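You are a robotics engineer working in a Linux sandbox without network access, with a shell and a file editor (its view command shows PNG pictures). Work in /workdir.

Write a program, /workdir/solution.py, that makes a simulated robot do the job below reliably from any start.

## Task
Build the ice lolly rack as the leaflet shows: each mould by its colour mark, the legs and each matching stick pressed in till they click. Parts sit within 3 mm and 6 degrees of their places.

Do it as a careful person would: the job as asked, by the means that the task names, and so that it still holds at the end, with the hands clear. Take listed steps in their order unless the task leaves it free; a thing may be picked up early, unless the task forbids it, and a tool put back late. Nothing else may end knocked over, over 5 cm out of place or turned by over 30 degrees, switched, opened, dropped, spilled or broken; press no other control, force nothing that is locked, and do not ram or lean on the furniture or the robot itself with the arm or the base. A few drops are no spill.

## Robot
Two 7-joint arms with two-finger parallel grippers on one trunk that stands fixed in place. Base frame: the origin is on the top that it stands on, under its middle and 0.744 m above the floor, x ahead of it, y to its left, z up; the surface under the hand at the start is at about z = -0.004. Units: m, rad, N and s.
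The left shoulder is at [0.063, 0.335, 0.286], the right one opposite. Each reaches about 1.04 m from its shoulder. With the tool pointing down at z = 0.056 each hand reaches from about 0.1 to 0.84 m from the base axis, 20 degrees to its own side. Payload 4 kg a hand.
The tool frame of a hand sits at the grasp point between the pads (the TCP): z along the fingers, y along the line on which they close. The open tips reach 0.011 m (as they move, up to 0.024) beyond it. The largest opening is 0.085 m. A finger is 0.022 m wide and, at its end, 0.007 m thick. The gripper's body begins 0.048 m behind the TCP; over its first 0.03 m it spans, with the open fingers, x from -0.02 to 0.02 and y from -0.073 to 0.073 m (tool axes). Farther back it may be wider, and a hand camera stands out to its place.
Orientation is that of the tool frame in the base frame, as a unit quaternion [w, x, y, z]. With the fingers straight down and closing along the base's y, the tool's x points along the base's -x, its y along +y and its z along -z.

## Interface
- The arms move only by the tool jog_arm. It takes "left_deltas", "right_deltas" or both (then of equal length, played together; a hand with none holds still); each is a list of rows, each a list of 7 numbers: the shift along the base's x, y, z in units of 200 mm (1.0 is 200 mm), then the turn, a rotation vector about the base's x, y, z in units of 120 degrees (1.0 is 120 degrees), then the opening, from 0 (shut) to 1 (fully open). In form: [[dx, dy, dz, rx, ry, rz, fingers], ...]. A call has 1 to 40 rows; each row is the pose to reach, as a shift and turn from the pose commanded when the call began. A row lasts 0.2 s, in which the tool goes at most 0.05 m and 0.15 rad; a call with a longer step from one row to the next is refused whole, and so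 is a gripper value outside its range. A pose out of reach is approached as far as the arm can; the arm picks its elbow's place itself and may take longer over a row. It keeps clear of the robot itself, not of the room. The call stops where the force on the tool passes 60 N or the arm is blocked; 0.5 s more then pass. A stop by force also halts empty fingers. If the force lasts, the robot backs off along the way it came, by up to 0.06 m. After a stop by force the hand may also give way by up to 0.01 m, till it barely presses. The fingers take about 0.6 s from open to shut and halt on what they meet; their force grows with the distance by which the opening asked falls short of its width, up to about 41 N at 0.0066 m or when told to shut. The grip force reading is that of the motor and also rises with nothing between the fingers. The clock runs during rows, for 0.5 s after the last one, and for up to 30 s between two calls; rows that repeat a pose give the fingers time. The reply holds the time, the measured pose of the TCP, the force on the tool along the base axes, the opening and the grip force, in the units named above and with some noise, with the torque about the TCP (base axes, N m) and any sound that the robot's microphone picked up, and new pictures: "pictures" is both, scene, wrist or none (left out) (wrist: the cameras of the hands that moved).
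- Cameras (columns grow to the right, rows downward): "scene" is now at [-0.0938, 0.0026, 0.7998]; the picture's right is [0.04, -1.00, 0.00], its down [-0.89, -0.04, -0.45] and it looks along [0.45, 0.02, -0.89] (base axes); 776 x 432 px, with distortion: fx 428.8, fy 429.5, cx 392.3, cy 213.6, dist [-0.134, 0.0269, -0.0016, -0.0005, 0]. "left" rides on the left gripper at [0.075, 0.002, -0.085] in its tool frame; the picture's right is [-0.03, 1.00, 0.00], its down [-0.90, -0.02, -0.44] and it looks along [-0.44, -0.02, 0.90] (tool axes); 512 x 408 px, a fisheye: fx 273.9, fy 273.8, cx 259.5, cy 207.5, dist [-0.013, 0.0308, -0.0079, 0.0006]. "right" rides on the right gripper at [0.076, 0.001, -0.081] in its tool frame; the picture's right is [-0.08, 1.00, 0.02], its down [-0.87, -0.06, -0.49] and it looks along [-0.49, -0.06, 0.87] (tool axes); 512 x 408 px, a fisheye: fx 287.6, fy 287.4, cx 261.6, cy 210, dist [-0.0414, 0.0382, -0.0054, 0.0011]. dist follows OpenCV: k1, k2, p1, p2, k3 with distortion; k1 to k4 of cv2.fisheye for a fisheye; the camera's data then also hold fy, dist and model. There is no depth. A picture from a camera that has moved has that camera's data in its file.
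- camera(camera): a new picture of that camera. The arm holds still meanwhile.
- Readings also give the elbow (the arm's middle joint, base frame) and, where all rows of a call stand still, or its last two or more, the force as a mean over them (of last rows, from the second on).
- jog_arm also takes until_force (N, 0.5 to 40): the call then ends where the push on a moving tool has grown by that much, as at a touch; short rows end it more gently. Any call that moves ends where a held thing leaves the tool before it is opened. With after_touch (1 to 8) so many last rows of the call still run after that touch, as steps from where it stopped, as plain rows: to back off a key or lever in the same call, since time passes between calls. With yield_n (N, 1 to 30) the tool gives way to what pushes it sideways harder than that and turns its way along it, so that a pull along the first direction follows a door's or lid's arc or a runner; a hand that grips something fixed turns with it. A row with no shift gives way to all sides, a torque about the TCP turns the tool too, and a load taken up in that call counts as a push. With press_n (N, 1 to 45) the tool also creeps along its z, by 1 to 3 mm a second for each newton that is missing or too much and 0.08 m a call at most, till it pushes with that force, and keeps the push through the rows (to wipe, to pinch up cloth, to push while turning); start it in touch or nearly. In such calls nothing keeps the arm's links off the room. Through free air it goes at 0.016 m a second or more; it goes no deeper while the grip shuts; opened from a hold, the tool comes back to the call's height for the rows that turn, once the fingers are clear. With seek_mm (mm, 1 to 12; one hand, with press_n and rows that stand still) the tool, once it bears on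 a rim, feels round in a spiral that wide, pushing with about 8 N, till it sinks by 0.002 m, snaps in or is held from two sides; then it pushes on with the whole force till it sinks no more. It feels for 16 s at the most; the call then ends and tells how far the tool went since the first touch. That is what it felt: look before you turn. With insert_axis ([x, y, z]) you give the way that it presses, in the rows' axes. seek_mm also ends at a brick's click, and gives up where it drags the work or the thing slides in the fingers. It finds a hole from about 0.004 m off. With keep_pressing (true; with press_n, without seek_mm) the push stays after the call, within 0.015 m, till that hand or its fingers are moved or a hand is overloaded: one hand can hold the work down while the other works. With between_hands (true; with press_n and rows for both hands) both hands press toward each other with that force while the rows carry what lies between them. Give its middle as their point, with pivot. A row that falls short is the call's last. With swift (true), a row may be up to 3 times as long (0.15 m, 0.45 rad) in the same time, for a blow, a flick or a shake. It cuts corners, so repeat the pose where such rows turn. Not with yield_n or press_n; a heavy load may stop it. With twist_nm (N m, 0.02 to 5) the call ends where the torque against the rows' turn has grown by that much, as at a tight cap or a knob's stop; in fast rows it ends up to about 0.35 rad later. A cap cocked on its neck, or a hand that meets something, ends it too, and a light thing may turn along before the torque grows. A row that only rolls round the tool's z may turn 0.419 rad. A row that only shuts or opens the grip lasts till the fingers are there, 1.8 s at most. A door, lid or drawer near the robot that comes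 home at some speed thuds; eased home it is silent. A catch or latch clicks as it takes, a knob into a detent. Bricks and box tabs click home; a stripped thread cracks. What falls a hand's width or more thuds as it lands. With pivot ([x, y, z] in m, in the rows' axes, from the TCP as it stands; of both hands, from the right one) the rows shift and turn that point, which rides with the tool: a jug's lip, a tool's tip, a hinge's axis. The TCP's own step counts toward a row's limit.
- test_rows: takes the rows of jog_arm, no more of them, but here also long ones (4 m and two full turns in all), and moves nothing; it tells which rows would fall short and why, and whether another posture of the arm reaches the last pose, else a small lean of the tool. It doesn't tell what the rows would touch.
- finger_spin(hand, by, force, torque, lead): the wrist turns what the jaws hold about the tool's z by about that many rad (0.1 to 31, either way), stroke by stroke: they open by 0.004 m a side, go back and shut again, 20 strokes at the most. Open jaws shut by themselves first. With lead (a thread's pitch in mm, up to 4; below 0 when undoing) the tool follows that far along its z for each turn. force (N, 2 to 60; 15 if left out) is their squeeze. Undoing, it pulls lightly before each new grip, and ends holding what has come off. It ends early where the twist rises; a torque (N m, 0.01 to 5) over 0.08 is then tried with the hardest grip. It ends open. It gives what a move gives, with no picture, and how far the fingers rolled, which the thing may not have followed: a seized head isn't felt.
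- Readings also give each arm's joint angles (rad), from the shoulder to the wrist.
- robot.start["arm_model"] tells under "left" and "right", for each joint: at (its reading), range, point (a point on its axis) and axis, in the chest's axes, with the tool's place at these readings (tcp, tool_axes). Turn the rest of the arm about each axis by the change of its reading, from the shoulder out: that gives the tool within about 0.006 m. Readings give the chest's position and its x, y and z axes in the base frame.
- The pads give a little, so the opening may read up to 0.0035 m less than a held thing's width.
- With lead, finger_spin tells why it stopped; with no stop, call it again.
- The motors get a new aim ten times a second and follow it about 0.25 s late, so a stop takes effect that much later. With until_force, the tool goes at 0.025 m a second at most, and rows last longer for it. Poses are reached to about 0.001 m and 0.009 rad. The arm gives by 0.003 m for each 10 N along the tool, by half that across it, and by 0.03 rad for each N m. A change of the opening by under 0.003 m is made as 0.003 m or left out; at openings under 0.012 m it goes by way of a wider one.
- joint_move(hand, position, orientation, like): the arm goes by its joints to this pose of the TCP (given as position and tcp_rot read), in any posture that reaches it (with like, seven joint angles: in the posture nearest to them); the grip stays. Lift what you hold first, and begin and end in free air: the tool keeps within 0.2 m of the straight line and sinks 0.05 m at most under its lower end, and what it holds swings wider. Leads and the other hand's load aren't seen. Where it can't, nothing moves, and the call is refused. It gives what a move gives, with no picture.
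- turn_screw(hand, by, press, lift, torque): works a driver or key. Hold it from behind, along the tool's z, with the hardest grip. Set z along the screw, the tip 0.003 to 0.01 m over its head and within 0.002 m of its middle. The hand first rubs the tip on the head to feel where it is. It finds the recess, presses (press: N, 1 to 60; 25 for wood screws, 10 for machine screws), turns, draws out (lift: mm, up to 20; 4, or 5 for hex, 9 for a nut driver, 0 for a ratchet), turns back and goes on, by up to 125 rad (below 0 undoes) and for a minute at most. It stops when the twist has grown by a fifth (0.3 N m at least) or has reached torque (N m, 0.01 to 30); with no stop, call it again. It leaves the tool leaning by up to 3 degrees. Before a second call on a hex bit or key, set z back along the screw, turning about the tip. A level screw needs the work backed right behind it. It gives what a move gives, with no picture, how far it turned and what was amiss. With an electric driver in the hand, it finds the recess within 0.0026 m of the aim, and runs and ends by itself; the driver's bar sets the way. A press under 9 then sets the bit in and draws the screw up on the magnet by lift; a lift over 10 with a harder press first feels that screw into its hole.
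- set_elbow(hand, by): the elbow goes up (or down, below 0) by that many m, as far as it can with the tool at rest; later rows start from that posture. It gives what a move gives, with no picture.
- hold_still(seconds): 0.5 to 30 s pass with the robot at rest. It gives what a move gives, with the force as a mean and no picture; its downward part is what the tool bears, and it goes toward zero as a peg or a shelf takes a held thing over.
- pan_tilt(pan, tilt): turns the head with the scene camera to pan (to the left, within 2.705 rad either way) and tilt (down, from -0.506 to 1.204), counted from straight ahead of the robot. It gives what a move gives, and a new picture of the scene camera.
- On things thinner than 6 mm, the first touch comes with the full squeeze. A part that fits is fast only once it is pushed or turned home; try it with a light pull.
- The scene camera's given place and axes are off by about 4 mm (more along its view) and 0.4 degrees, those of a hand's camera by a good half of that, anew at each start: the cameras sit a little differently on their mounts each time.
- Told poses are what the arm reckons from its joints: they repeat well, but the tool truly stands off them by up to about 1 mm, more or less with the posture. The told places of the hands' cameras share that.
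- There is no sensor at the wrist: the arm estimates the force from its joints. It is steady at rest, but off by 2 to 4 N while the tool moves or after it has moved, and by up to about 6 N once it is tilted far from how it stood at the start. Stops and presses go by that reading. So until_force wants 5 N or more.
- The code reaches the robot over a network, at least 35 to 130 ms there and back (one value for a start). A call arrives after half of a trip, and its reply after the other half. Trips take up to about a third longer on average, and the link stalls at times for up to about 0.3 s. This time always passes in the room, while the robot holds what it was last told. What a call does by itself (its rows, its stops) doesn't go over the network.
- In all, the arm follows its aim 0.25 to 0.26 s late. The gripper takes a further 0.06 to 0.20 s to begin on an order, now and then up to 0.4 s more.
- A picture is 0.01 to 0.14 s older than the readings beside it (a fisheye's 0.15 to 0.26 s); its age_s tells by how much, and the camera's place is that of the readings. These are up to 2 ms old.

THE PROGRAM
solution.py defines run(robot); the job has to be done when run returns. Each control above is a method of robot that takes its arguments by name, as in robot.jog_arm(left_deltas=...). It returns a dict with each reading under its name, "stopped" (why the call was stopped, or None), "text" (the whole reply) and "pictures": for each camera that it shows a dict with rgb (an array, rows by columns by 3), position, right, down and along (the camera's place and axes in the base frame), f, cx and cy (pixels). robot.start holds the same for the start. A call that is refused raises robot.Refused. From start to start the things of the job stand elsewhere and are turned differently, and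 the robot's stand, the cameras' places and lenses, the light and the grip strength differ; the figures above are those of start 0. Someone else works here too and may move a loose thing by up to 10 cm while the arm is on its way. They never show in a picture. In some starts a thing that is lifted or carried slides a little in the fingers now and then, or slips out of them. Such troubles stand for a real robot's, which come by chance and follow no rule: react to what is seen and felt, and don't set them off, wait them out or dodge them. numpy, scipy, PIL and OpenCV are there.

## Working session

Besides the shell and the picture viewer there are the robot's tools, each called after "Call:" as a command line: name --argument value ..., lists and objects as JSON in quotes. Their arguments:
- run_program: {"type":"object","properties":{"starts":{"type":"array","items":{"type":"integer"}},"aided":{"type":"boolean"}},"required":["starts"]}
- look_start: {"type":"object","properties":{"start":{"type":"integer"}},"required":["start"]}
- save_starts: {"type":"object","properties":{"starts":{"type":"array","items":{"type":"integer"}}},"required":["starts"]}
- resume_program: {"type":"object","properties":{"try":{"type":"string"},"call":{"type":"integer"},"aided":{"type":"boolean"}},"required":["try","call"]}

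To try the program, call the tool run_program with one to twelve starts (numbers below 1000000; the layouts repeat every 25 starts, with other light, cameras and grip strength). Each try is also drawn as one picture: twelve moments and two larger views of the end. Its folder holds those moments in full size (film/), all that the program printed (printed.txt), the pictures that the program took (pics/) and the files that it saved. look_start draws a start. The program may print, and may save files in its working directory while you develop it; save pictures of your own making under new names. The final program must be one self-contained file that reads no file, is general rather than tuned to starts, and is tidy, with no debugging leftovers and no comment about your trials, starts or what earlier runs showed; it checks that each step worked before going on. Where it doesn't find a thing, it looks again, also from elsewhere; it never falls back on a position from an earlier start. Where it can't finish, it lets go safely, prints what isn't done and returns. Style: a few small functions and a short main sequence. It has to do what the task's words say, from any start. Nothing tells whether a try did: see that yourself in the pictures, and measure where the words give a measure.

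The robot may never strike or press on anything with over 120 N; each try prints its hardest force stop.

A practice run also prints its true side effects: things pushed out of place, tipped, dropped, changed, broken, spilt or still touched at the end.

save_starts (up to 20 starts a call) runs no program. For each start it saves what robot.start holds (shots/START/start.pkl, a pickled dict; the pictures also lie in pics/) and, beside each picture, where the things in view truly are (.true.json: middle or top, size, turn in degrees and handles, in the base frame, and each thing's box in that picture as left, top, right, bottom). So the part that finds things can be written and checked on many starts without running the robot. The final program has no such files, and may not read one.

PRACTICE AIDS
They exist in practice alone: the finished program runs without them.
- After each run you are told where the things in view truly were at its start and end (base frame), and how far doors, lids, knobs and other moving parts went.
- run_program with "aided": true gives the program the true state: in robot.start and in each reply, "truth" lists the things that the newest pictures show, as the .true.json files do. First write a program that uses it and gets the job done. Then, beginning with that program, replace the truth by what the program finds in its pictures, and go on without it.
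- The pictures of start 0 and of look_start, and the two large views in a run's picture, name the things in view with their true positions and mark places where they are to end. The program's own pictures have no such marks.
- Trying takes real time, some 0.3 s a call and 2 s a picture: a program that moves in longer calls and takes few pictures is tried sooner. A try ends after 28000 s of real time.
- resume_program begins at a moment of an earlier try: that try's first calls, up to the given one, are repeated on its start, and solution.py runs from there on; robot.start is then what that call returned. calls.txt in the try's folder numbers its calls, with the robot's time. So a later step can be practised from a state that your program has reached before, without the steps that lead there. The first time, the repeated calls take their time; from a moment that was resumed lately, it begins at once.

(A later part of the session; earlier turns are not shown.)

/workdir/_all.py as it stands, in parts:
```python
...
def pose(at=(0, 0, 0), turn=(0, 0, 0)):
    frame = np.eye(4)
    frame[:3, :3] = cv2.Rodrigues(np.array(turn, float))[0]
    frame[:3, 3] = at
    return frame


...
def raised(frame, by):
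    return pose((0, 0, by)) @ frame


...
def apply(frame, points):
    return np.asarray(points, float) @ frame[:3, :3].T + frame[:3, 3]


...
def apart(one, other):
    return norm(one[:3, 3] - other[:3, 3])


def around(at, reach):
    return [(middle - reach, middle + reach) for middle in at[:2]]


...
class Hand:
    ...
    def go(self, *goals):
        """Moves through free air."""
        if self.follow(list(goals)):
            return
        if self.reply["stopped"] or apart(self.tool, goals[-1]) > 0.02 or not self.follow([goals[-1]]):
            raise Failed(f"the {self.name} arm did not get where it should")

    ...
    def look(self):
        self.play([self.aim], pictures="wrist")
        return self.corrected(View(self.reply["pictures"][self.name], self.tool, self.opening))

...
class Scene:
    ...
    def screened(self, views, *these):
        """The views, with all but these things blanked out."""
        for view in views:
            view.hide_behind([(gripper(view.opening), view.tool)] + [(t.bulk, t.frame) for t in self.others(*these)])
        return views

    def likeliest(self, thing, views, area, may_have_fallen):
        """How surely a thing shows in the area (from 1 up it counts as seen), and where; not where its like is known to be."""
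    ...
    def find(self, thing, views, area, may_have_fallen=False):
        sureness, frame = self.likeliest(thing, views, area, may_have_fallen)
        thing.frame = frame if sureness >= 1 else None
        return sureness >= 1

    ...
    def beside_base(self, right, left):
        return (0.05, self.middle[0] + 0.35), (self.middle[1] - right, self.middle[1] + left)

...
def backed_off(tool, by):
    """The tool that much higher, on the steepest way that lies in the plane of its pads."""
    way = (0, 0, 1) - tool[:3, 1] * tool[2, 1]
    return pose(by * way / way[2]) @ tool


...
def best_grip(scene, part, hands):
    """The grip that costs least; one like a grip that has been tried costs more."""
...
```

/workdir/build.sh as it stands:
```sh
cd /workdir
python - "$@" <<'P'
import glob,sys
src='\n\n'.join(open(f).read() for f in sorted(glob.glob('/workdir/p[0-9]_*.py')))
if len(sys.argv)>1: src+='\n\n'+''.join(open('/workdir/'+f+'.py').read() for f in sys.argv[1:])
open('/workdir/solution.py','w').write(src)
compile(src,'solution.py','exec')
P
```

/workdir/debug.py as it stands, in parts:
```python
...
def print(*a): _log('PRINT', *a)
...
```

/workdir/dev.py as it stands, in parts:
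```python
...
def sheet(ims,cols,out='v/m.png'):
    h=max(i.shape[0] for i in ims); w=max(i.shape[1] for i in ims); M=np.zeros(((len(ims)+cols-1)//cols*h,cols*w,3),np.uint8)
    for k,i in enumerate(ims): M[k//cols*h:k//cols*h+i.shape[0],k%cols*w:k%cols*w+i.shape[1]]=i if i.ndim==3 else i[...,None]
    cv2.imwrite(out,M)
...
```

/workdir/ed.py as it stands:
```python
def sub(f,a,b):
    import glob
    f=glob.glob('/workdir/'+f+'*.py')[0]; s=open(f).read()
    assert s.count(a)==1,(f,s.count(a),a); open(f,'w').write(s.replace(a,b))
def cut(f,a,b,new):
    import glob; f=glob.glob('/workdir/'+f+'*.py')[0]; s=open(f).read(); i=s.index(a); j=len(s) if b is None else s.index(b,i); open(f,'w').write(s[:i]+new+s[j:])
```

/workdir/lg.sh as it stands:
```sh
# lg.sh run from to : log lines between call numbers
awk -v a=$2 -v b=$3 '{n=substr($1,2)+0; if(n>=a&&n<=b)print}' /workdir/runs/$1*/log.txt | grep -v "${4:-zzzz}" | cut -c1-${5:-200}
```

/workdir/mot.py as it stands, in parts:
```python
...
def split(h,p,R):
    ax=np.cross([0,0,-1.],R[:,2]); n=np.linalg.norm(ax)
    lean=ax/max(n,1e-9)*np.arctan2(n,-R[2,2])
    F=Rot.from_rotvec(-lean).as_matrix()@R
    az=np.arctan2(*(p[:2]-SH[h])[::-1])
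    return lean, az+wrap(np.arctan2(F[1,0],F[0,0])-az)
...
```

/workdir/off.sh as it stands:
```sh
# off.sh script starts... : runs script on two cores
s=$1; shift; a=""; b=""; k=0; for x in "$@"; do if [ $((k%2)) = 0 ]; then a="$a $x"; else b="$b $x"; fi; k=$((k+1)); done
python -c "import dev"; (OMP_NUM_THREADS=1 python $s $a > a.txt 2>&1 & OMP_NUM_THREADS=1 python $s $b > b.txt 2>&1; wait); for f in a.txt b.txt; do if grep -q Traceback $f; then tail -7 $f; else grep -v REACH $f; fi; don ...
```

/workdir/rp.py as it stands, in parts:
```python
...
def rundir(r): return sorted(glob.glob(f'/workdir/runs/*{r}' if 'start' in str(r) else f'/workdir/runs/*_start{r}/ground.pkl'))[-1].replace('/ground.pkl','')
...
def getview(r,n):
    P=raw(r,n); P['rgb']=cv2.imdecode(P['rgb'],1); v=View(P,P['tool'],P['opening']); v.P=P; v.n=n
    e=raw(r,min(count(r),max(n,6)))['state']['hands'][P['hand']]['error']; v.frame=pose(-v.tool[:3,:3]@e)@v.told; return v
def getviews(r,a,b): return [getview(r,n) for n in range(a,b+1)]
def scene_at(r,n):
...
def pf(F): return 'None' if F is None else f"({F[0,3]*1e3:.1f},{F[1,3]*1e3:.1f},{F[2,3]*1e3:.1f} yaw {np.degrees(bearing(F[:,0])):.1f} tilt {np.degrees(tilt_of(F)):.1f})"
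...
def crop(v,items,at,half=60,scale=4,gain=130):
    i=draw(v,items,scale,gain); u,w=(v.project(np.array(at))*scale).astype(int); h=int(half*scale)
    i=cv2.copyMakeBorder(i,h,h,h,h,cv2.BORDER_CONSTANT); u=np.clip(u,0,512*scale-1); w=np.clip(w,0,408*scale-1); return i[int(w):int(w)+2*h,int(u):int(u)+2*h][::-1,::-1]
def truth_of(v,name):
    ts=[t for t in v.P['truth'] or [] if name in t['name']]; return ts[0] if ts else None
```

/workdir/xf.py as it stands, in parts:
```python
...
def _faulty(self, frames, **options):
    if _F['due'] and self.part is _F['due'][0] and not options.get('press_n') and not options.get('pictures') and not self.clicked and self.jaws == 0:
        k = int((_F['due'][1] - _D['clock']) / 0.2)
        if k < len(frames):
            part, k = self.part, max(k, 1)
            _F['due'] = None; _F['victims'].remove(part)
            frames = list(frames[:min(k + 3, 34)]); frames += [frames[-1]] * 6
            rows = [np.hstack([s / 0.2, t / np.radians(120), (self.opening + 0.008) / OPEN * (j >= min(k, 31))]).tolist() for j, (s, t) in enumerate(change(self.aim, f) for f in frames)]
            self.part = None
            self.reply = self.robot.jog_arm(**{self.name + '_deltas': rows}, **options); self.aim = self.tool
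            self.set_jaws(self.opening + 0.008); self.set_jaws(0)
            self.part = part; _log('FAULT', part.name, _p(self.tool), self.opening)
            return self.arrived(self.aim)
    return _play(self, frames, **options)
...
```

```bash
cd /workdir; sh lg.sh 031_start614 358 400 'SHORT\|joint_move\|until' 190 | head -22; sh lg.sh 031_start623 574 642 'SHORT\|joint_move\|until' 190 | head -36; python ev.py 031_start613 300 500; sh lg.sh 031_start613 318 380 'SHORT\|joint_move\|until' 190 | head -30
```

```text
[360 700] FAULT blue mould (354.8,124.1,240.6 yaw 4.0 tilt 179.4) 0.0
[360 700] PRINT the blue mould slipped out of the fingers; trying again
[361 701] BUILD_IN blue mould
[361 701]   grip blue mould left (354.5,124.1,240.1 yaw 4.0 tilt 179.5) w 26.7 cost 0.14 crowd 0.00 out [0. 0.] 0 seat at [ -0.   0. -14.] 0.1s
[368 713]   view 50 left (355.0,124.0,270.2 yaw -81.8 tilt 179.8)
[373 720]   view 51 left (354.3,124.6,230.2 yaw 3.8 tilt 179.7)
[373 720]   fit inspect blue mould sup 0.10 seen 52 moved [-1.  -2.4  0.1] [ 0.  -0.  -0.4] err [ -1.8  -1.8 113.2] dyaw -0.4 truetilt 0 age 0
[378 730]   view 52 left (303.5,92.7,230.0 yaw -148.1 tilt 180.0)
[383 738]   view 53 left (404.5,91.3,230.5 yaw -33.8 tilt 180.0)
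[388 746]   view 54 left (363.9,183.6,229.6 yaw 81.1 tilt 179.8)
[388 746]   recognise blue mould  sup 0.23 seen 39 (367.9,126.9,103.1 yaw -27.7 tilt 0.0) err [ 12.9   2.9 -14.2] dyaw -31.7 truetilt 0 age 0 0.8s
[388 746]   recognise blue mould FALLEN sup 0.39 seen 101 (349.2,129.5,89.3 yaw -167.8 tilt 146.3) err [18.9 -8.6 66. ] dyaw 8.2 truetilt 0 age 0 39.5s
[388 746]   recognise blue mould  sup 0.23 seen 39 (367.9,126.9,103.1 yaw -27.7 tilt 0.0) err [ 12.9   2.9 -14.2] dyaw -31.7 truetilt 0 age 0 0.4s
[388 746]   recognise blue mould FALLEN sup 0.39 seen 101 (349.2,129.5,89.3 yaw -167.8 tilt 146.3) err [18.9 -8.6 66. ] dyaw 8.2 truetilt 0 age 0 22.0s
[388 746]   grip blue mould left (398.3,99.5,178.3 yaw -44.8 tilt 180.0) w 36.0 cost 6.26 crowd 0.03 out [40.  0.] -0 carry at [ -9.  -8. -86.] 3.0s
[388 746]   grip blue mould left (398.3,99.5,178.3 yaw -44.8 tilt 180.0) w 36.0 cost 6.26 crowd 0.03 out [40.  0.] -0 carry at [ -9.  -8. -86.] 2.8s
[394 790]   feel left 0.2
[396 793] PRINT the fingers missed the blue mould; trying again
[397 795] BUILD_IN blue mould
[397 795]   grip blue mould left (394.1,102.4,171.6 yaw -44.8 tilt 180.0) w 37.9 cost 6.40 crowd 0.02 out [40.  0.] -0 carry at [ -8.  -8. -78.] 6.3s
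[574 1176] FAULT yellow mould (252.1,-75.4,300.0 yaw 3.3 tilt 179.7) 0.0
[574 1176] PRINT the yellow mould slipped out of the fingers; trying again
[574 1176] BUILD_IN yellow mould
[574 1176]   grip yellow mould right (252.1,-75.4,299.9 yaw 3.3 tilt 179.8) w 26.2 cost 0.23 crowd 0.00 out [0. 0.] 0 seat at [ -0.   0. -14.] 0.0s
[578 1183]   view 77 right (252.5,-75.1,307.5 yaw 89.2 tilt 179.8)
[582 1189]   view 78 right (252.2,-75.7,288.3 yaw 3.4 tilt 179.9)
[582 1189]   fit inspect yellow mould sup 0.17 seen 52 moved [-2.7  0.1  0.1] [-0.  -0.  -3.5] err [-40.7  54.5  97.7] dyaw -8.2 truetilt 0 age 0
[586 1194]   view 79 right (290.6,-121.9,288.1 yaw -49.8 tilt 179.9)
[592 1204]   view 80 right (277.6,-21.7,287.9 yaw 64.4 tilt 179.9)
[597 1211]   view 81 right (191.8,-74.5,288.1 yaw 179.4 tilt 179.8)
[597 1211]   recognise yellow mould  sup 0.00 seen 141 (211.4,-40.5,23.9 yaw 85.6 tilt 84.5) err [ -97.1   43.  -122.9] dyaw -12.4 truetilt 0 age 0 0.5s
[597 1211]   recognise yellow mould FALLEN sup 0.35 seen 107 (283.2,-120.2,119.9 yaw -161.4 tilt 168.1) err [-0.2  1.8 27.2] dyaw 10.6 truetilt 0 age 0 20.6s
[597 1211]   recognise yellow mould  sup 0.00 seen 133 (187.1,-140.4,12.8 yaw 1.6 tilt 84.8) err [-104.3   39.7 -133.7] dyaw -6.4 truetilt 0 age 0 0.6s
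[597 1211]   recognise yellow mould FALLEN sup 0.35 seen 107 (283.3,-120.2,119.9 yaw -160.9 tilt 168.1) err [-0.2  1.8 27.2] dyaw 11.1 truetilt 0 age 0 23.1s
[597 1211]   grip yellow mould left (278.4,-114.3,146.9 yaw -50.6 tilt 154.8) w 53.9 cost 2.50 crowd 0.00 out [0. 0.] 0 carry at [-1. -1. -6.] 0.3s
[597 1211]   grip yellow mould left (278.4,-114.3,146.9 yaw -50.6 tilt 154.8) w 53.9 cost 2.50 crowd 0.00 out [0. 0.] 0 carry at [-1. -1. -6.] 0.2s
[606 1264]   feel left 0.3
[608 1268] PRINT the fingers missed the yellow mould; trying again
[609 1269] BUILD_IN yellow mould
[609 1269]   grip yellow mould left (278.4,-114.3,146.9 yaw -50.6 tilt 154.8) w 53.9 cost 3.00 crowd 0.00 out [0. 0.] 0 carry at [-1. -1. -6.] 0.4s
[613 1277]   view 82 left (282.6,-119.9,267.8 yaw -136.4 tilt 180.0)
[618 1284]   view 83 left (283.0,-120.0,268.3 yaw -50.6 tilt 179.9)
[618 1284]   fit inspect yellow mould sup 0.05 seen 102 moved [ 4.3  2.6 -0. ] [-0.8  2.1  2.1] err [-15.9  99.4 162. ] dyaw -28.3 truetilt 85 age 0
[625 1296]   view 84 right (285.5,-180.0,228.1 yaw -87.2 tilt 179.9)
[630 1304]   view 85 right (336.1,-92.8,228.0 yaw 27.1 tilt 180.0)
[635 1312]   view 86 right (236.3,-82.7,207.8 yaw 141.6 tilt 180.0)
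[635 1312]   recognise yellow mould  sup 0.39 seen 60 (288.8,-147.0,9.7 yaw 174.5 tilt 84.8) err [-28.   27.1  -1.9] dyaw 35.5 truetilt 85 age 0 1.3s
[635 1312]   recognise yellow mould FALLEN sup 0.55 seen 93 (275.8,-221.0,19.5 yaw -99.7 tilt 10.9) err [-27.1   0.2 -36.9] dyaw 31.3 truetilt 85 age 0 20.9s
[635 1312]   recognise yellow mould  sup 0.84 seen 131 (263.0,-222.5,11.9 yaw -93.1 tilt 84.8) err [ 1.1 -1.2  0.4] dyaw 37.9 truetilt 85 age 0 0.6s
[635 1312]   grip yellow mould NONE
[642 1353]   view 87 left (270.6,129.2,207.8 yaw -119.1 tilt 179.9)
031_start613 314:r6s=6 
  320:DROP plate z299 320:slip RACK REF 408:miss(r6s) RACK 437:miss(r6s) RACK 466:miss(r6s) RACK 496:STOPPED MISSING ['plate', 'teal mould', 'blue mould', 'purple mould', 'pink mould', 'red mould', 'orange mould', 'yellow mould', 'green mould', 'teal stick', 'blue stick', 'purple stick', 'pink stick']
[318 697]    right {} pos [0.2611, -0.2961, 0.2999] F [-1.2, 1.2, 1.0] open 0.0141 heard thud None
[320 700] FAULT plate (261.1,-296.0,299.8 yaw 69.5 tilt 179.8) 0.0
[320 700] PRINT the plate slipped out of the fingers; trying again
[320 700] BUILD_IN plate
[320 700] FIND_RACK
[325 712]   view 41 right (295.7,-289.7,313.8 yaw -85.9 tilt 179.8)
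[329 719]   view 42 right (304.0,-209.0,314.0 yaw 28.5 tilt 179.9)
[333 726]   view 43 right (236.1,-172.3,313.9 yaw 143.1 tilt 179.7)
[333 726]   fit find_rack base sup 0.81 seen 308 moved [-0.2 -0.   0. ] [ 0.  0. -0.] 
[333 726]   grip plate right (261.1,-295.9,299.4 yaw 69.5 tilt 179.8) w 6.1 cost 0.37 crowd 0.17 out [0. 0.] 0 seat at [-0.  0.  4.] 0.0s
[337 734]   view 44 right (295.1,-288.8,313.9 yaw -16.4 tilt 179.8)
[341 740]   view 45 right (295.5,-289.1,313.7 yaw 69.3 tilt 179.7)
[341 740]   fit inspect plate sup 0.11 seen 497 moved [ 0.8 -1.5  2. ] [ 1.5 -0.5  0.5] err [-87.1 103.5 241.4] dyaw 2.9 truetilt 158 age 0
[345 749]   view 46 right (298.5,-359.4,314.2 yaw -88.5 tilt 179.8)
[349 755]   view 47 right (315.4,-269.3,313.9 yaw 25.9 tilt 179.7)
[353 762]   view 48 right (274.3,-228.4,313.4 yaw 140.7 tilt 179.9)
[353 762]   recognise plate  sup 0.27 seen 602 (301.0,-326.0,23.5 yaw 67.7 tilt 16.3) err [-48.8  77.5  -8.7] dyaw 0.7 truetilt 158 age 0 1.9s
[353 762]   recognise plate FALLEN sup 0.25 seen 605 (300.4,-325.7,25.2 yaw 67.9 tilt 15.8) err [-48.5  77.7  -7.1] dyaw 0.9 truetilt 158 age 0 14.9s
[353 762]   recognise plate  sup 0.66 seen 669 (347.7,-396.8,51.6 yaw 67.3 tilt 21.8) err [-3.3  7.  19. ] dyaw 0.3 truetilt 158 age 0 1.0s
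[353 762]   recognise plate FALLEN sup 0.66 seen 668 (347.7,-396.7,51.8 yaw 67.3 tilt 21.9) err [-3.3  7.  19.2] dyaw 0.3 truetilt 158 age 0 31.7s
[353 762]   grip plate NONE
[360 802]   view 49 left (145.2,21.9,214.4 yaw -154.2 tilt 179.8)
[364 808]   view 50 left (253.8,-56.5,213.6 yaw -96.6 tilt 179.8)
[368 814]   view 51 left (378.8,-6.1,214.2 yaw -39.6 tilt 179.9)
[372 820]   view 52 left (404.8,125.3,214.0 yaw 17.7 tilt 179.9)
[376 826]   view 53 left (307.1,218.6,214.1 yaw 74.9 tilt 179.8)
```

```bash
cd /workdir && python ev.py 031_start600 1006 1500; python ev.py 031_start608 700 1500; grep -n -B14 -A3 "in the way" runs/031_start608/log.txt | grep -v "SHORT\|joint_move" | cut -c1-190 | head -30
```

```text
031_start600 1006:STOPPED 1024:l15p=15 1027:caught 1043:l15p=4 LAY 1092:l3p=4 1094:slip REF 1199:l3p=4 HO 1222:way(r11s) LAY 1266:l3p=4 HO 1289:way(r11s) LAY 1334:l3p=4 HO 1355:r11s=11 SNAP 1395:l11s=11 SNAP 1423:l15p=15 HO 1443:r11s=11 
  1455:DROP pink stick z363 1455:slip 1485:l23c=26 LAY
031_start608 712:l58c=58 LAY 752:l14p=14 HO 773:r10s=11 
  777:DROP teal stick z424 781:slip 815:way(l14p) 832:l15p=4 LAY 874:l3p=4 HO 899:way(r10s) LAY 938:l3p=4 HO 960:r10s=11 SNAP 1002:l10s=11 
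  1008:DROP blue stick z256 1008:slip 1040:l10s=11 SNAP 1069:l10s=11 SNAP 1100:l14p=14 HO 1122:r10s=11 SNAP MISSING []
304-[404 772]   fit inspect blue mould sup 0.18 seen 52 moved [-5.4 -2.8 -0.5] [  0.    0.  -11.9] err [ -5.2  -2.5 113.6] dyaw -13.7 truetilt 0 age 0
305-[409 780]   view 55 left (343.9,83.8,230.6 yaw -132.6 tilt 179.9)
306-[414 788]   view 56 left (441.4,109.8,230.9 yaw -17.4 tilt 180.0)
307-[419 796]   view 57 left (377.3,187.8,210.6 yaw 97.0 tilt 179.9)
308-[419 796]   recognise blue mould  sup 0.36 seen 67 (408.2,129.8,100.5 yaw -88.9 tilt 0.0) err [ 24.2   1.8 -20. ] dyaw -1.9 truetilt 0 age 0 0.4s
309-[419 796]   recognise blue mould FALLEN sup 0.26 seen 104 (369.1,132.7,91.3 yaw -168.6 tilt 127.5) err [25.7 -4.1 55.3] dyaw 8.4 truetilt 0 age 0 25.3s
310-[419 796]   recognise blue mould  sup 0.22 seen 75 (401.9,125.8,105.1 yaw 144.9 tilt 0.0) err [ 17.9  -2.2 -15.3] dyaw -38.1 truetilt 0 age 0 0.7s
311-[419 796]   recognise blue mould FALLEN sup 0.25 seen 104 (369.0,132.7,91.3 yaw -168.4 tilt 127.4) err [25.7 -4.  55.2] dyaw 8.6 truetilt 0 age 0 31.0s
312-[419 796]   grip blue mould right (408.2,125.7,111.3 yaw 91.1 tilt 170.3) w 27.3 cost 2.47 crowd 2.13 out [0. 0.] 0 seat at [ -0.   0. -13.] 0.7s
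313-[419 796]   grip blue mould right (408.2,125.7,111.3 yaw 91.1 tilt 170.3) w 27.3 cost 2.47 crowd 2.13 out [0. 0.] 0 seat at [ -0.   0. -13.] 0.7s
315-[428 848]    right {'until_force': 8} pos [0.4086, 0.126, 0.1411] F [-2.8, 1.3, 3.7] open 0.0368 heard None TOUCH
316-[429 849]    right {'until_force': 8} pos [0.4089, 0.126, 0.1411] F [-2.2, -0.6, 3.8] open 0.0368 heard None TOUCH
317-[429 849]   feel left 29.8
318:[429 849] PRINT something is in the way to the blue mould; trying again
319-[430 851] BUILD_IN blue mould
320-[430 851]   grip blue mould right (408.2,125.7,111.3 yaw 91.1 tilt 170.3) w 27.3 cost 2.97 crowd 2.13 out [0. 0.] 0 seat at [ -0.   0. -13.] 0.3s
321-[434 858]   view 58 right (407.8,129.2,210.3 yaw 5.4 tilt 180.0)
--
558-[792 1561]   view 104 right (498.9,-285.8,310.4 yaw 36.5 tilt 179.8)
559-[792 1561]   fit inspect teal stick sup 0.00 seen 28 moved [0. 0. 0.] [0. 0. 0.] err [ 22.  -18.4 328.4] dyaw 33.7 truetilt 86 age 0
560-[796 1569]   view 105 right (465.4,-335.4,310.5 yaw -124.2 tilt 179.9)
561-[800 1576]   view 106 right (557.7,-296.2,310.6 yaw -10.0 tilt 179.8)
563-[805 1584]   view 107 right (483.4,-228.4,310.3 yaw 105.0 tilt 179.9)
564-[805 1584]   recognise teal stick  sup 0.51 seen 150 (477.0,-276.9,51.9 yaw -4.3 tilt 84.2) err [-1.2  0.   0.8] dyaw -6.3 truetilt 86 age 0 0.5s
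565-[805 1584]   recognise teal stick  sup 0.51 seen 150 (477.0,-276.9,51.9 yaw -4.3 tilt 84.2) err [-1.2  0.   0.8] dyaw -6.3 truetilt 86 age 0 0.6s
566-[805 1584]   grip teal stick left (479.8,-235.6,62.7 yaw -93.9 tilt 167.4) w 14.9 cost 0.72 crowd 0.00 out [0. 0.] 0 pass at [  1.  -9. -37.] 0.2s
567-[805 1584]   grip teal stick left (479.8,-235.6,62.7 yaw -93.9 tilt 167.4) w 14.9 cost 0.72 crowd 0.00 out [0. 0.] 0 pass at [  1.  -9. -37.] 0.2s
568-[813 1605]    left {'until_force': 8} pos [0.4798, -0.2351, 0.0804] F [-0.4, 0.2, 1.9] open 0.0248 heard None None
569-[814 1610]    left {'until_force': 6} pos [0.4802, -0.2354, 0.0689] F [-0.1, -0.9, 2.7] open 0.0248 heard None TOUCH
570-[815 1612]    left {'until_force': 6} pos [0.4814, -0.2349, 0.0686] F [-0.8, -0.2, 1.6] open 0.0248 heard None TOUCH
```

```bash
cd /workdir && sh lg.sh 031_start608 868 899 'SHORT\|joint_move' 190; sh lg.sh 031_start600 1215 1222 'SHORT\|joint_move' 190; python - <<'P'
from rp import *
import re
ims=[]
for r,c,name in (('031_start608',899,'teal stick'),('031_start600',1222,'blue stick'),('031_start600',1289,'blue stick')):
    n=max(int(m[2]) for m in re.finditer(r'\[(\d+) \d+\]   view (\d+)',open(rundir(r)+'/log.txt').read()) if int(m[1])<c)
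    sc=scene_at(r,n); t=sc.get(name); v=getview(r,n); sc.screened([v],t)
    ims.append(crop(v,[(t.look.shape,t.frame)],t.frame[:3,3],100,2.2))
sheet(ims,3)
P
```

```text
[869 1741]   view 114 left (287.3,672.2,210.4 yaw 56.1 tilt 179.8)
[869 1741]   fit inspect teal stick sup 0.84 seen 164 moved [-0.2  0.4  0.2] [-1.4 -1.4  1.1] err [-0.2 -0.1 -0.4] dyaw 5.5 truetilt 114 age 0
[869 1741]   grip teal stick left (267.5,642.6,57.4 yaw 56.2 tilt 167.4) w 3.7 cost 0.26 crowd 0.00 out [0. 0.] 0 pass at [ -8.  -0. -41.] 0.2s
[872 1750]    left {'until_force': 8} pos [0.2677, 0.6423, 0.0751] F [-1.3, 0.5, 3.6] open 0.014 heard None None
[873 1755]    left {'until_force': 6} pos [0.2675, 0.6423, 0.0574] F [-2.3, 0.1, 4.7] open 0.014 heard None None
[873 1755]   feel left 0.3
[874 1756]   grasped teal stick 0.004 expected 0.0037
[875 1758]    left {'until_force': 10} pos [0.2676, 0.6426, 0.0713] F [-1.1, 0.9, 2.8] open 0.004 heard None None
[877 1762] HAND_OVER
[887 1785]   grip teal stick right (433.3,-194.7,425.1 yaw -54.5 tilt 165.8) w 10.9 cost 0.23 crowd 0.00 out [0. 0.] 0 seat at [ 0.  0. 12.] 0.0s
[890 1789]   view 115 right (433.2,-194.5,494.9 yaw -54.4 tilt 166.1)
[890 1789]   fit take_over teal stick sup 0.65 seen 76 moved [1.1 0.4 0.7] [ 0.2 -0.1 -1.4] err [1.7 0.6 1.1] dyaw -0.8 truetilt 14 age 0
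[890 1789]   grip teal stick right (434.2,-194.2,425.8 yaw -55.8 tilt 165.7) w 10.9 cost 0.23 crowd 0.00 out [0. 0.] 0 seat at [ 0.  0. 12.] 0.0s
[893 1794]    right {'until_force': 8} pos [0.4343, -0.1949, 0.4552] F [0.8, 1.9, 5.1] open 0.0212 heard None TOUCH
[894 1795]    right {'until_force': 8} pos [0.4335, -0.1953, 0.4494] F [-1.2, 2.4, 3.9] open 0.0216 heard None TOUCH
[894 1795]   feel left 23.6
[899 1809] PRINT something is in the way to the teal stick; trying again
[899 1809] BUILD_IN teal stick
[899 1809] LAY_DOWN left
[1216 2567]    right {'until_force': 8} pos [0.4401, -0.2074, 0.4568] F [0.3, 0.2, 1.7] open 0.0217 heard None TOUCH
[1217 2568]    right {'until_force': 8} pos [0.4406, -0.2077, 0.4516] F [-0.1, 2.3, 1.5] open 0.0217 heard None TOUCH
[1217 2568]   feel left 26.8
[1222 2582] PRINT something is in the way to the blue stick; trying again
[1222 2582] BUILD_IN blue stick
[1222 2582] LAY_DOWN left
```

View /workdir/v/m.png

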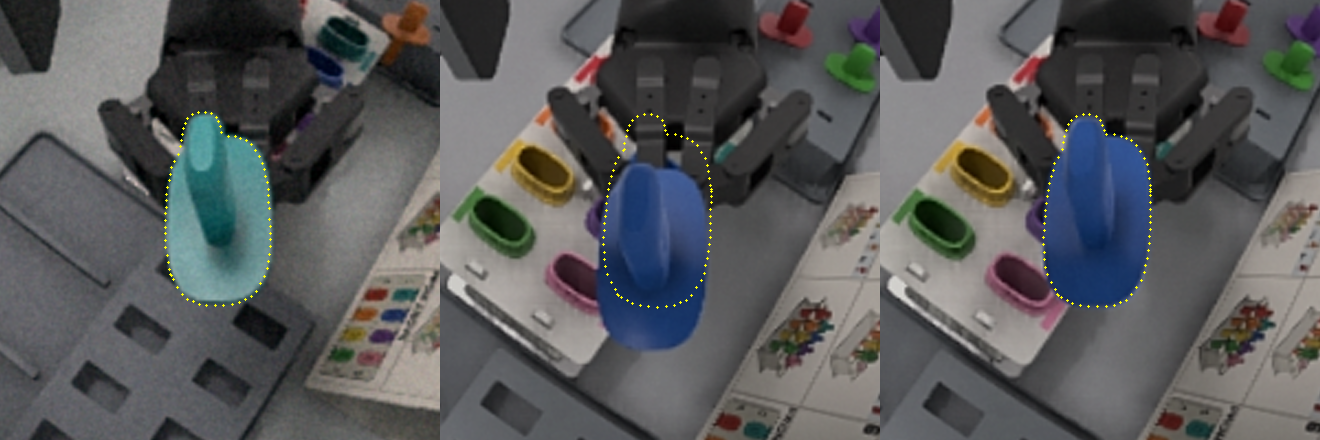

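```bash
cd /workdir && cat > e19.py <<'P'
from ed import sub, cut
sub('p7','right.go(raised(grip.tool, 0.05))','right.go(backed_off(grip.tool, 0.05))')
sub('p3','''TUMBLED = [''','''PERCHED = [pose((0, 0, z)) for z in np.arange(0.06, 0.22, 0.007)]
TUMBLED = [''')
sub('p3','''    return look, (replace(look, rests=TUMBLED, tilt=0.1, guesses=30),)''','''    return look, (replace(look, rests=PERCHED, tilt=0.03, guesses=30), replace(look, rests=TUMBLED, tilt=0.1, guesses=30))''')
sub('p4','''                part, self.part = self.part, None
                raise''','''                part, self.part = self.part, None
                if self.clicked:
                    part.built, part.frame = True, part.place
                raise''')
P
python e19.py; cat > t52.py <<'P'
from rp import *
for c in sys.argv[1:]:
    r,n,name=c.split(':'); n=int(n); name=name.replace('_',' '); r='031_start'+r
    sc=scene_at(r,n); t=sc.get(name); vs=getviews(r,n,n+2); at=t.frame[:3,3]; tr=truth_of(vs[-1],name)
    old=_all.recognise
    def rec(look,*a):
        m=old(look,*a); print('   ',len(look.rests),round(m.support,2),m.seen,pf(m.frame),((apply(m.frame,t.centre)-tr['centre'])*1e3).round()); return m
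    _all.recognise=rec
    s,F=sc.likeliest(t,vs,around(at,.16),True); print(c,round(s,2),pf(F),tr['centre'],tr.get('tilt'))
    _all.recognise=old
P
sh off.sh t52.py 614:52:blue_mould 608:55:blue_mould 623:79:yellow_mould 600:112:teal_stick 619:99:teal_stick 621:90:purple_stick
```

```text
Traceback (most recent call last):
  File "/workdir/t52.py", line 5, in <module>
    old=_all.recognise
        ^^^^
NameError: name '_all' is not defined. Did you mean: 'all'?
Traceback (most recent call last):
  File "/workdir/t52.py", line 5, in <module>
    old=_all.recognise
        ^^^^
NameError: name '_all' is not defined. Did you mean: 'all'?
```

```bash
cd /workdir && sed -i '1a import _all' t52.py; sh off.sh t52.py 614:52:blue_mould 608:55:blue_mould 623:79:yellow_mould 600:112:teal_stick 619:99:teal_stick 621:90:purple_stick
```

```text
    3 0.23 39 (367.9,126.9,103.1 yaw -27.7 tilt 0.0) [ 13.   3. -14.]
    23 0.7 49 (354.8,124.7,116.5 yaw 4.1 tilt 1.0) [ 0.  1. -1.]
    704 0.31 109 (361.0,129.2,87.4 yaw 0.7 tilt 148.4) [-17.  -9.  65.]
614:52:blue_mould 3.17 (354.8,124.7,116.5 yaw 4.1 tilt 1.0) [0.355, 0.124, 0.066] 0
    3 0.0 133 (187.1,-140.4,12.8 yaw 1.6 tilt 84.8) [-104.   40. -134.]
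    23 0.54 95 (287.9,-129.6,187.4 yaw -176.1 tilt 1.4) [-1. -0. -5.]
    704 0.44 92 (285.2,-126.9,183.1 yaw 6.8 tilt 5.0) [-1.  1. -9.]
623:79:yellow_mould 2.45 (287.9,-129.6,187.4 yaw -176.1 tilt 1.4) [0.29, -0.13, 0.142] 0
    3 0.43 116 (555.1,276.3,16.5 yaw -169.0 tilt 102.7) [ 1. -1. -3.]
    23 0.01 83 (550.4,356.4,177.7 yaw -73.4 tilt 0.0) [ -6.  90. 145.]
    704 0.68 126 (553.2,277.1,19.8 yaw 27.3 tilt 103.1) [-1.  0.  0.]
619:99:teal_stick 3.1 (553.2,277.1,19.8 yaw 27.3 tilt 103.1) [0.556, 0.266, 0.022] 102
  File "/workdir/_all.py", line 968, in likeliest
    match, coloured = recognise(look, views, area, self.table, vacant), look.cue in HUES
                      ~~~~~~~~~^^^^^^^^^^^^^^^^^^^^^^^^^^^^^^^^^^^^^^^
  File "/workdir/t52.py", line 8, in rec
    m=old(look,*a); print('   ',len(look.rests),round(m.support,2),m.seen,pf(m.frame),((apply(m.frame,t.centre)-tr['centre'])*1e3).round()); return m
                                                                                                                ~~^^^^^^^^^^
TypeError: 'NoneType' object is not subscriptable
```

```bash
cd /workdir && sed -i 's/(self.opening + 0.008) \/ OPEN/min(1, (self.opening + 0.008) \/ OPEN)/' xf.py && sh build.sh debug && cp p[0-9]_*.py bak/ && grep -n "\.stand\b" p*_*.py debug.py; python -m pyflakes solution.py 2>&1 | head; ls dry.py && sed -n 1,30p dry.py | cut -c1-160
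```

```text
python3.13: No module named pyflakes
dry.py
# dry run of the job logic with a kinematic fake robot
from rp import *
import _all
class Dry:
    class Refused(Exception): pass
    def __init__(s,sc): s.sc=sc; s.rep=dict(Fake.start); s.cmd={h.name:h.aim for h in sc.hands}
    def joint_move(s,hand,position,orientation,like):
        s.rep=dict(s.rep); s.rep[hand+'_position']=position; s.rep[hand+'_tcp_rot']=orientation; s.cmd[hand]=pose(position,Rotation.from_quat(np.roll(orientatio
        if abs(like[3])>2.55 or abs(like[5])>2.03: print('      LIMIT',like)
        return s.rep
    def set_elbow(s,**k): return s.rep
    def jog_arm(s,**k):
        n='left' if 'left_deltas' in k else 'right'; rows=np.array(k[n+'_deltas']); h=getattr(s.sc,n); assert len(rows)<=40
        Fs=[s.cmd[n]]+[moved_to(pose(turn=r[3:6]*np.radians(120))@s.cmd[n],s.cmd[n][:3,3]+r[:3]*.2) for r in rows]
        for a,b in zip(Fs,Fs[1:]):
            d,t=change(a,b); assert norm(d)<=.05 and norm(t)<=.15,(d,t)
            w=norm(h.wrist(b))
            if not .243<w<.728: print('      REACH',n,round(w,3),pf(b))
        F=s.cmd[n]=Fs[-1]; r=dict(s.rep); r[n+'_position']=F[:3,3]; r[n+'_tcp_rot']=np.roll(Rotation.from_matrix(F[:3,:3]).as_quat(),1)
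        r[n+'_opening']=max(rows[-1,6]*.085,getattr(s,'w',.005)); r[n+'_joint angles']=[0]*6+[-h.side*h.posture(F)[1]]; r['stopped']=None; r['heard']='snap' if 
def dry(r,verbose=False):
    sc=pickle.load(open(f'sv/{r}.pkl','rb')); rb=Dry(sc)
    for h in sc.hands: h.robot=rb
    Hand.look=lambda s:None; Scene.check=lambda *a:True; Scene.search=lambda *a:None; Scene.screened=lambda *a:None; Scene.survey=lambda s:None; Scene.find_rack
    S=_all.Scene; mk=lambda robot:sc; mk.survey=S.survey; _all.Scene=mk
    g0=_all.grasp; l0=_all.lay_down
    def grasp(part,g):
        c=crowding(sc,g.tool,g.width)
        if verbose or g.cost>1 or g.purpose=='carry': print('  ',part.name,g.hand.name,g.purpose,pf(g.tool),f'w {g.width*1e3:.0f} cost {g.cost:.2f} crowd {c:.2f
        L=[l for l in sc.legs if l is not part and not l.built and l.frame is not None]
```

```bash
cd /workdir && cat > t53.py <<'P'
from rp import *
import _all
for r in sys.argv[1:]:
    sc=scene_at(r,18); vs=getviews(r,1,17); old={p:p.frame for p in sc.parts}
    for p in [sc.plate]+sc.moulds+sc.sticks: p.frame=None
    sc.find(sc.plate, vs, sc.beside_base(0.55, 0))
    for m,s in zip(sc.moulds,sc.sticks): sc.find(m,vs,sc.beside_base(0.62,.15))
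    out=[]
    for p in [sc.plate]+sc.moulds:
        g=best_grip(sc,p,sc.hands) if p.frame is not None else None
        out.append('NONE' if g is None else f"{apart(p.frame,old[p])*1e3:.1f}/{g.cost:.1f}")
    print(r,*out)
P
time sh off.sh t53.py 027_start204 031_start600 031_start614 030_start515 031_start613 030_start520 025_start207 028_start322
```

```text
027_start204 0.0/0.4 0.2/0.4 0.1/0.2 0.1/0.2 0.0/0.2 0.1/0.2 0.1/0.3 0.0/0.2 0.3/0.6
031_start614 0.0/1.1 0.1/0.1 1.3/0.1 0.3/0.1 0.0/0.1 0.3/0.1 0.1/0.2 0.1/0.2 0.4/0.1
031_start613 0.0/0.4 0.1/0.1 7.1/0.2 0.2/0.1 0.0/0.1 0.1/0.2 0.2/0.2 0.0/0.3 0.0/0.2
025_start207 0.0/1.6 0.1/0.1 2.3/0.2 1.0/0.1 0.1/0.1 0.0/0.1 0.1/0.2 0.0/0.1 0.2/0.1
031_start600 0.0/0.9 0.0/0.2 0.0/0.2 0.4/0.1 0.2/0.1 0.2/0.1 0.1/0.1 0.0/0.2 0.3/0.1
030_start515 0.0/0.3 0.4/0.1 0.0/0.2 0.2/0.1 0.0/0.1 0.0/0.2 0.1/0.1 0.1/0.2 0.5/0.1
030_start520 0.0/0.5 0.3/0.2 0.4/0.1 1.0/0.1 0.7/0.0 0.2/0.1 0.2/0.3 0.1/0.3 0.1/0.4
028_start322 0.0/0.9 0.2/0.2 0.8/0.1 0.2/0.1 0.3/0.1 0.1/0.3 0.1/0.2 0.1/0.3 0.0/0.1
real	1m36.702s
user	3m8.567s
sys	0m1.947s
```

```bash
cd /workdir && grep "recognise blue mould" runs/031_start613/log.txt | head -2 | cut -c1-170; python - <<'P'
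from rp import *
r='031_start613'; sc=scene_at(r,18); vs=getviews(r,1,17); m=sc.get('blue mould')
for p in sc.moulds[1:]+sc.sticks: p.frame=None
s,F=sc.likeliest(m,vs,sc.beside_base(0.62,.15),False); print(s*.22,pf(F))
P
```

```text
[78 142]   recognise blue mould  sup 0.31 seen 119 (215.4,-690.9,109.1 yaw -11.1 tilt 0.1) err [0.4 0.1 2.6] dyaw 0.9 truetilt 0 age 0 10.0s
[78 142]   recognise blue mould  sup 0.31 seen 119 (215.4,-690.9,109.1 yaw -11.1 tilt 0.1) err [0.4 0.1 2.6] dyaw 0.9 truetilt 0 age 0 12.6s
0.5216165413533834 (217.0,-691.3,102.2 yaw 174.2 tilt 0.0)
```

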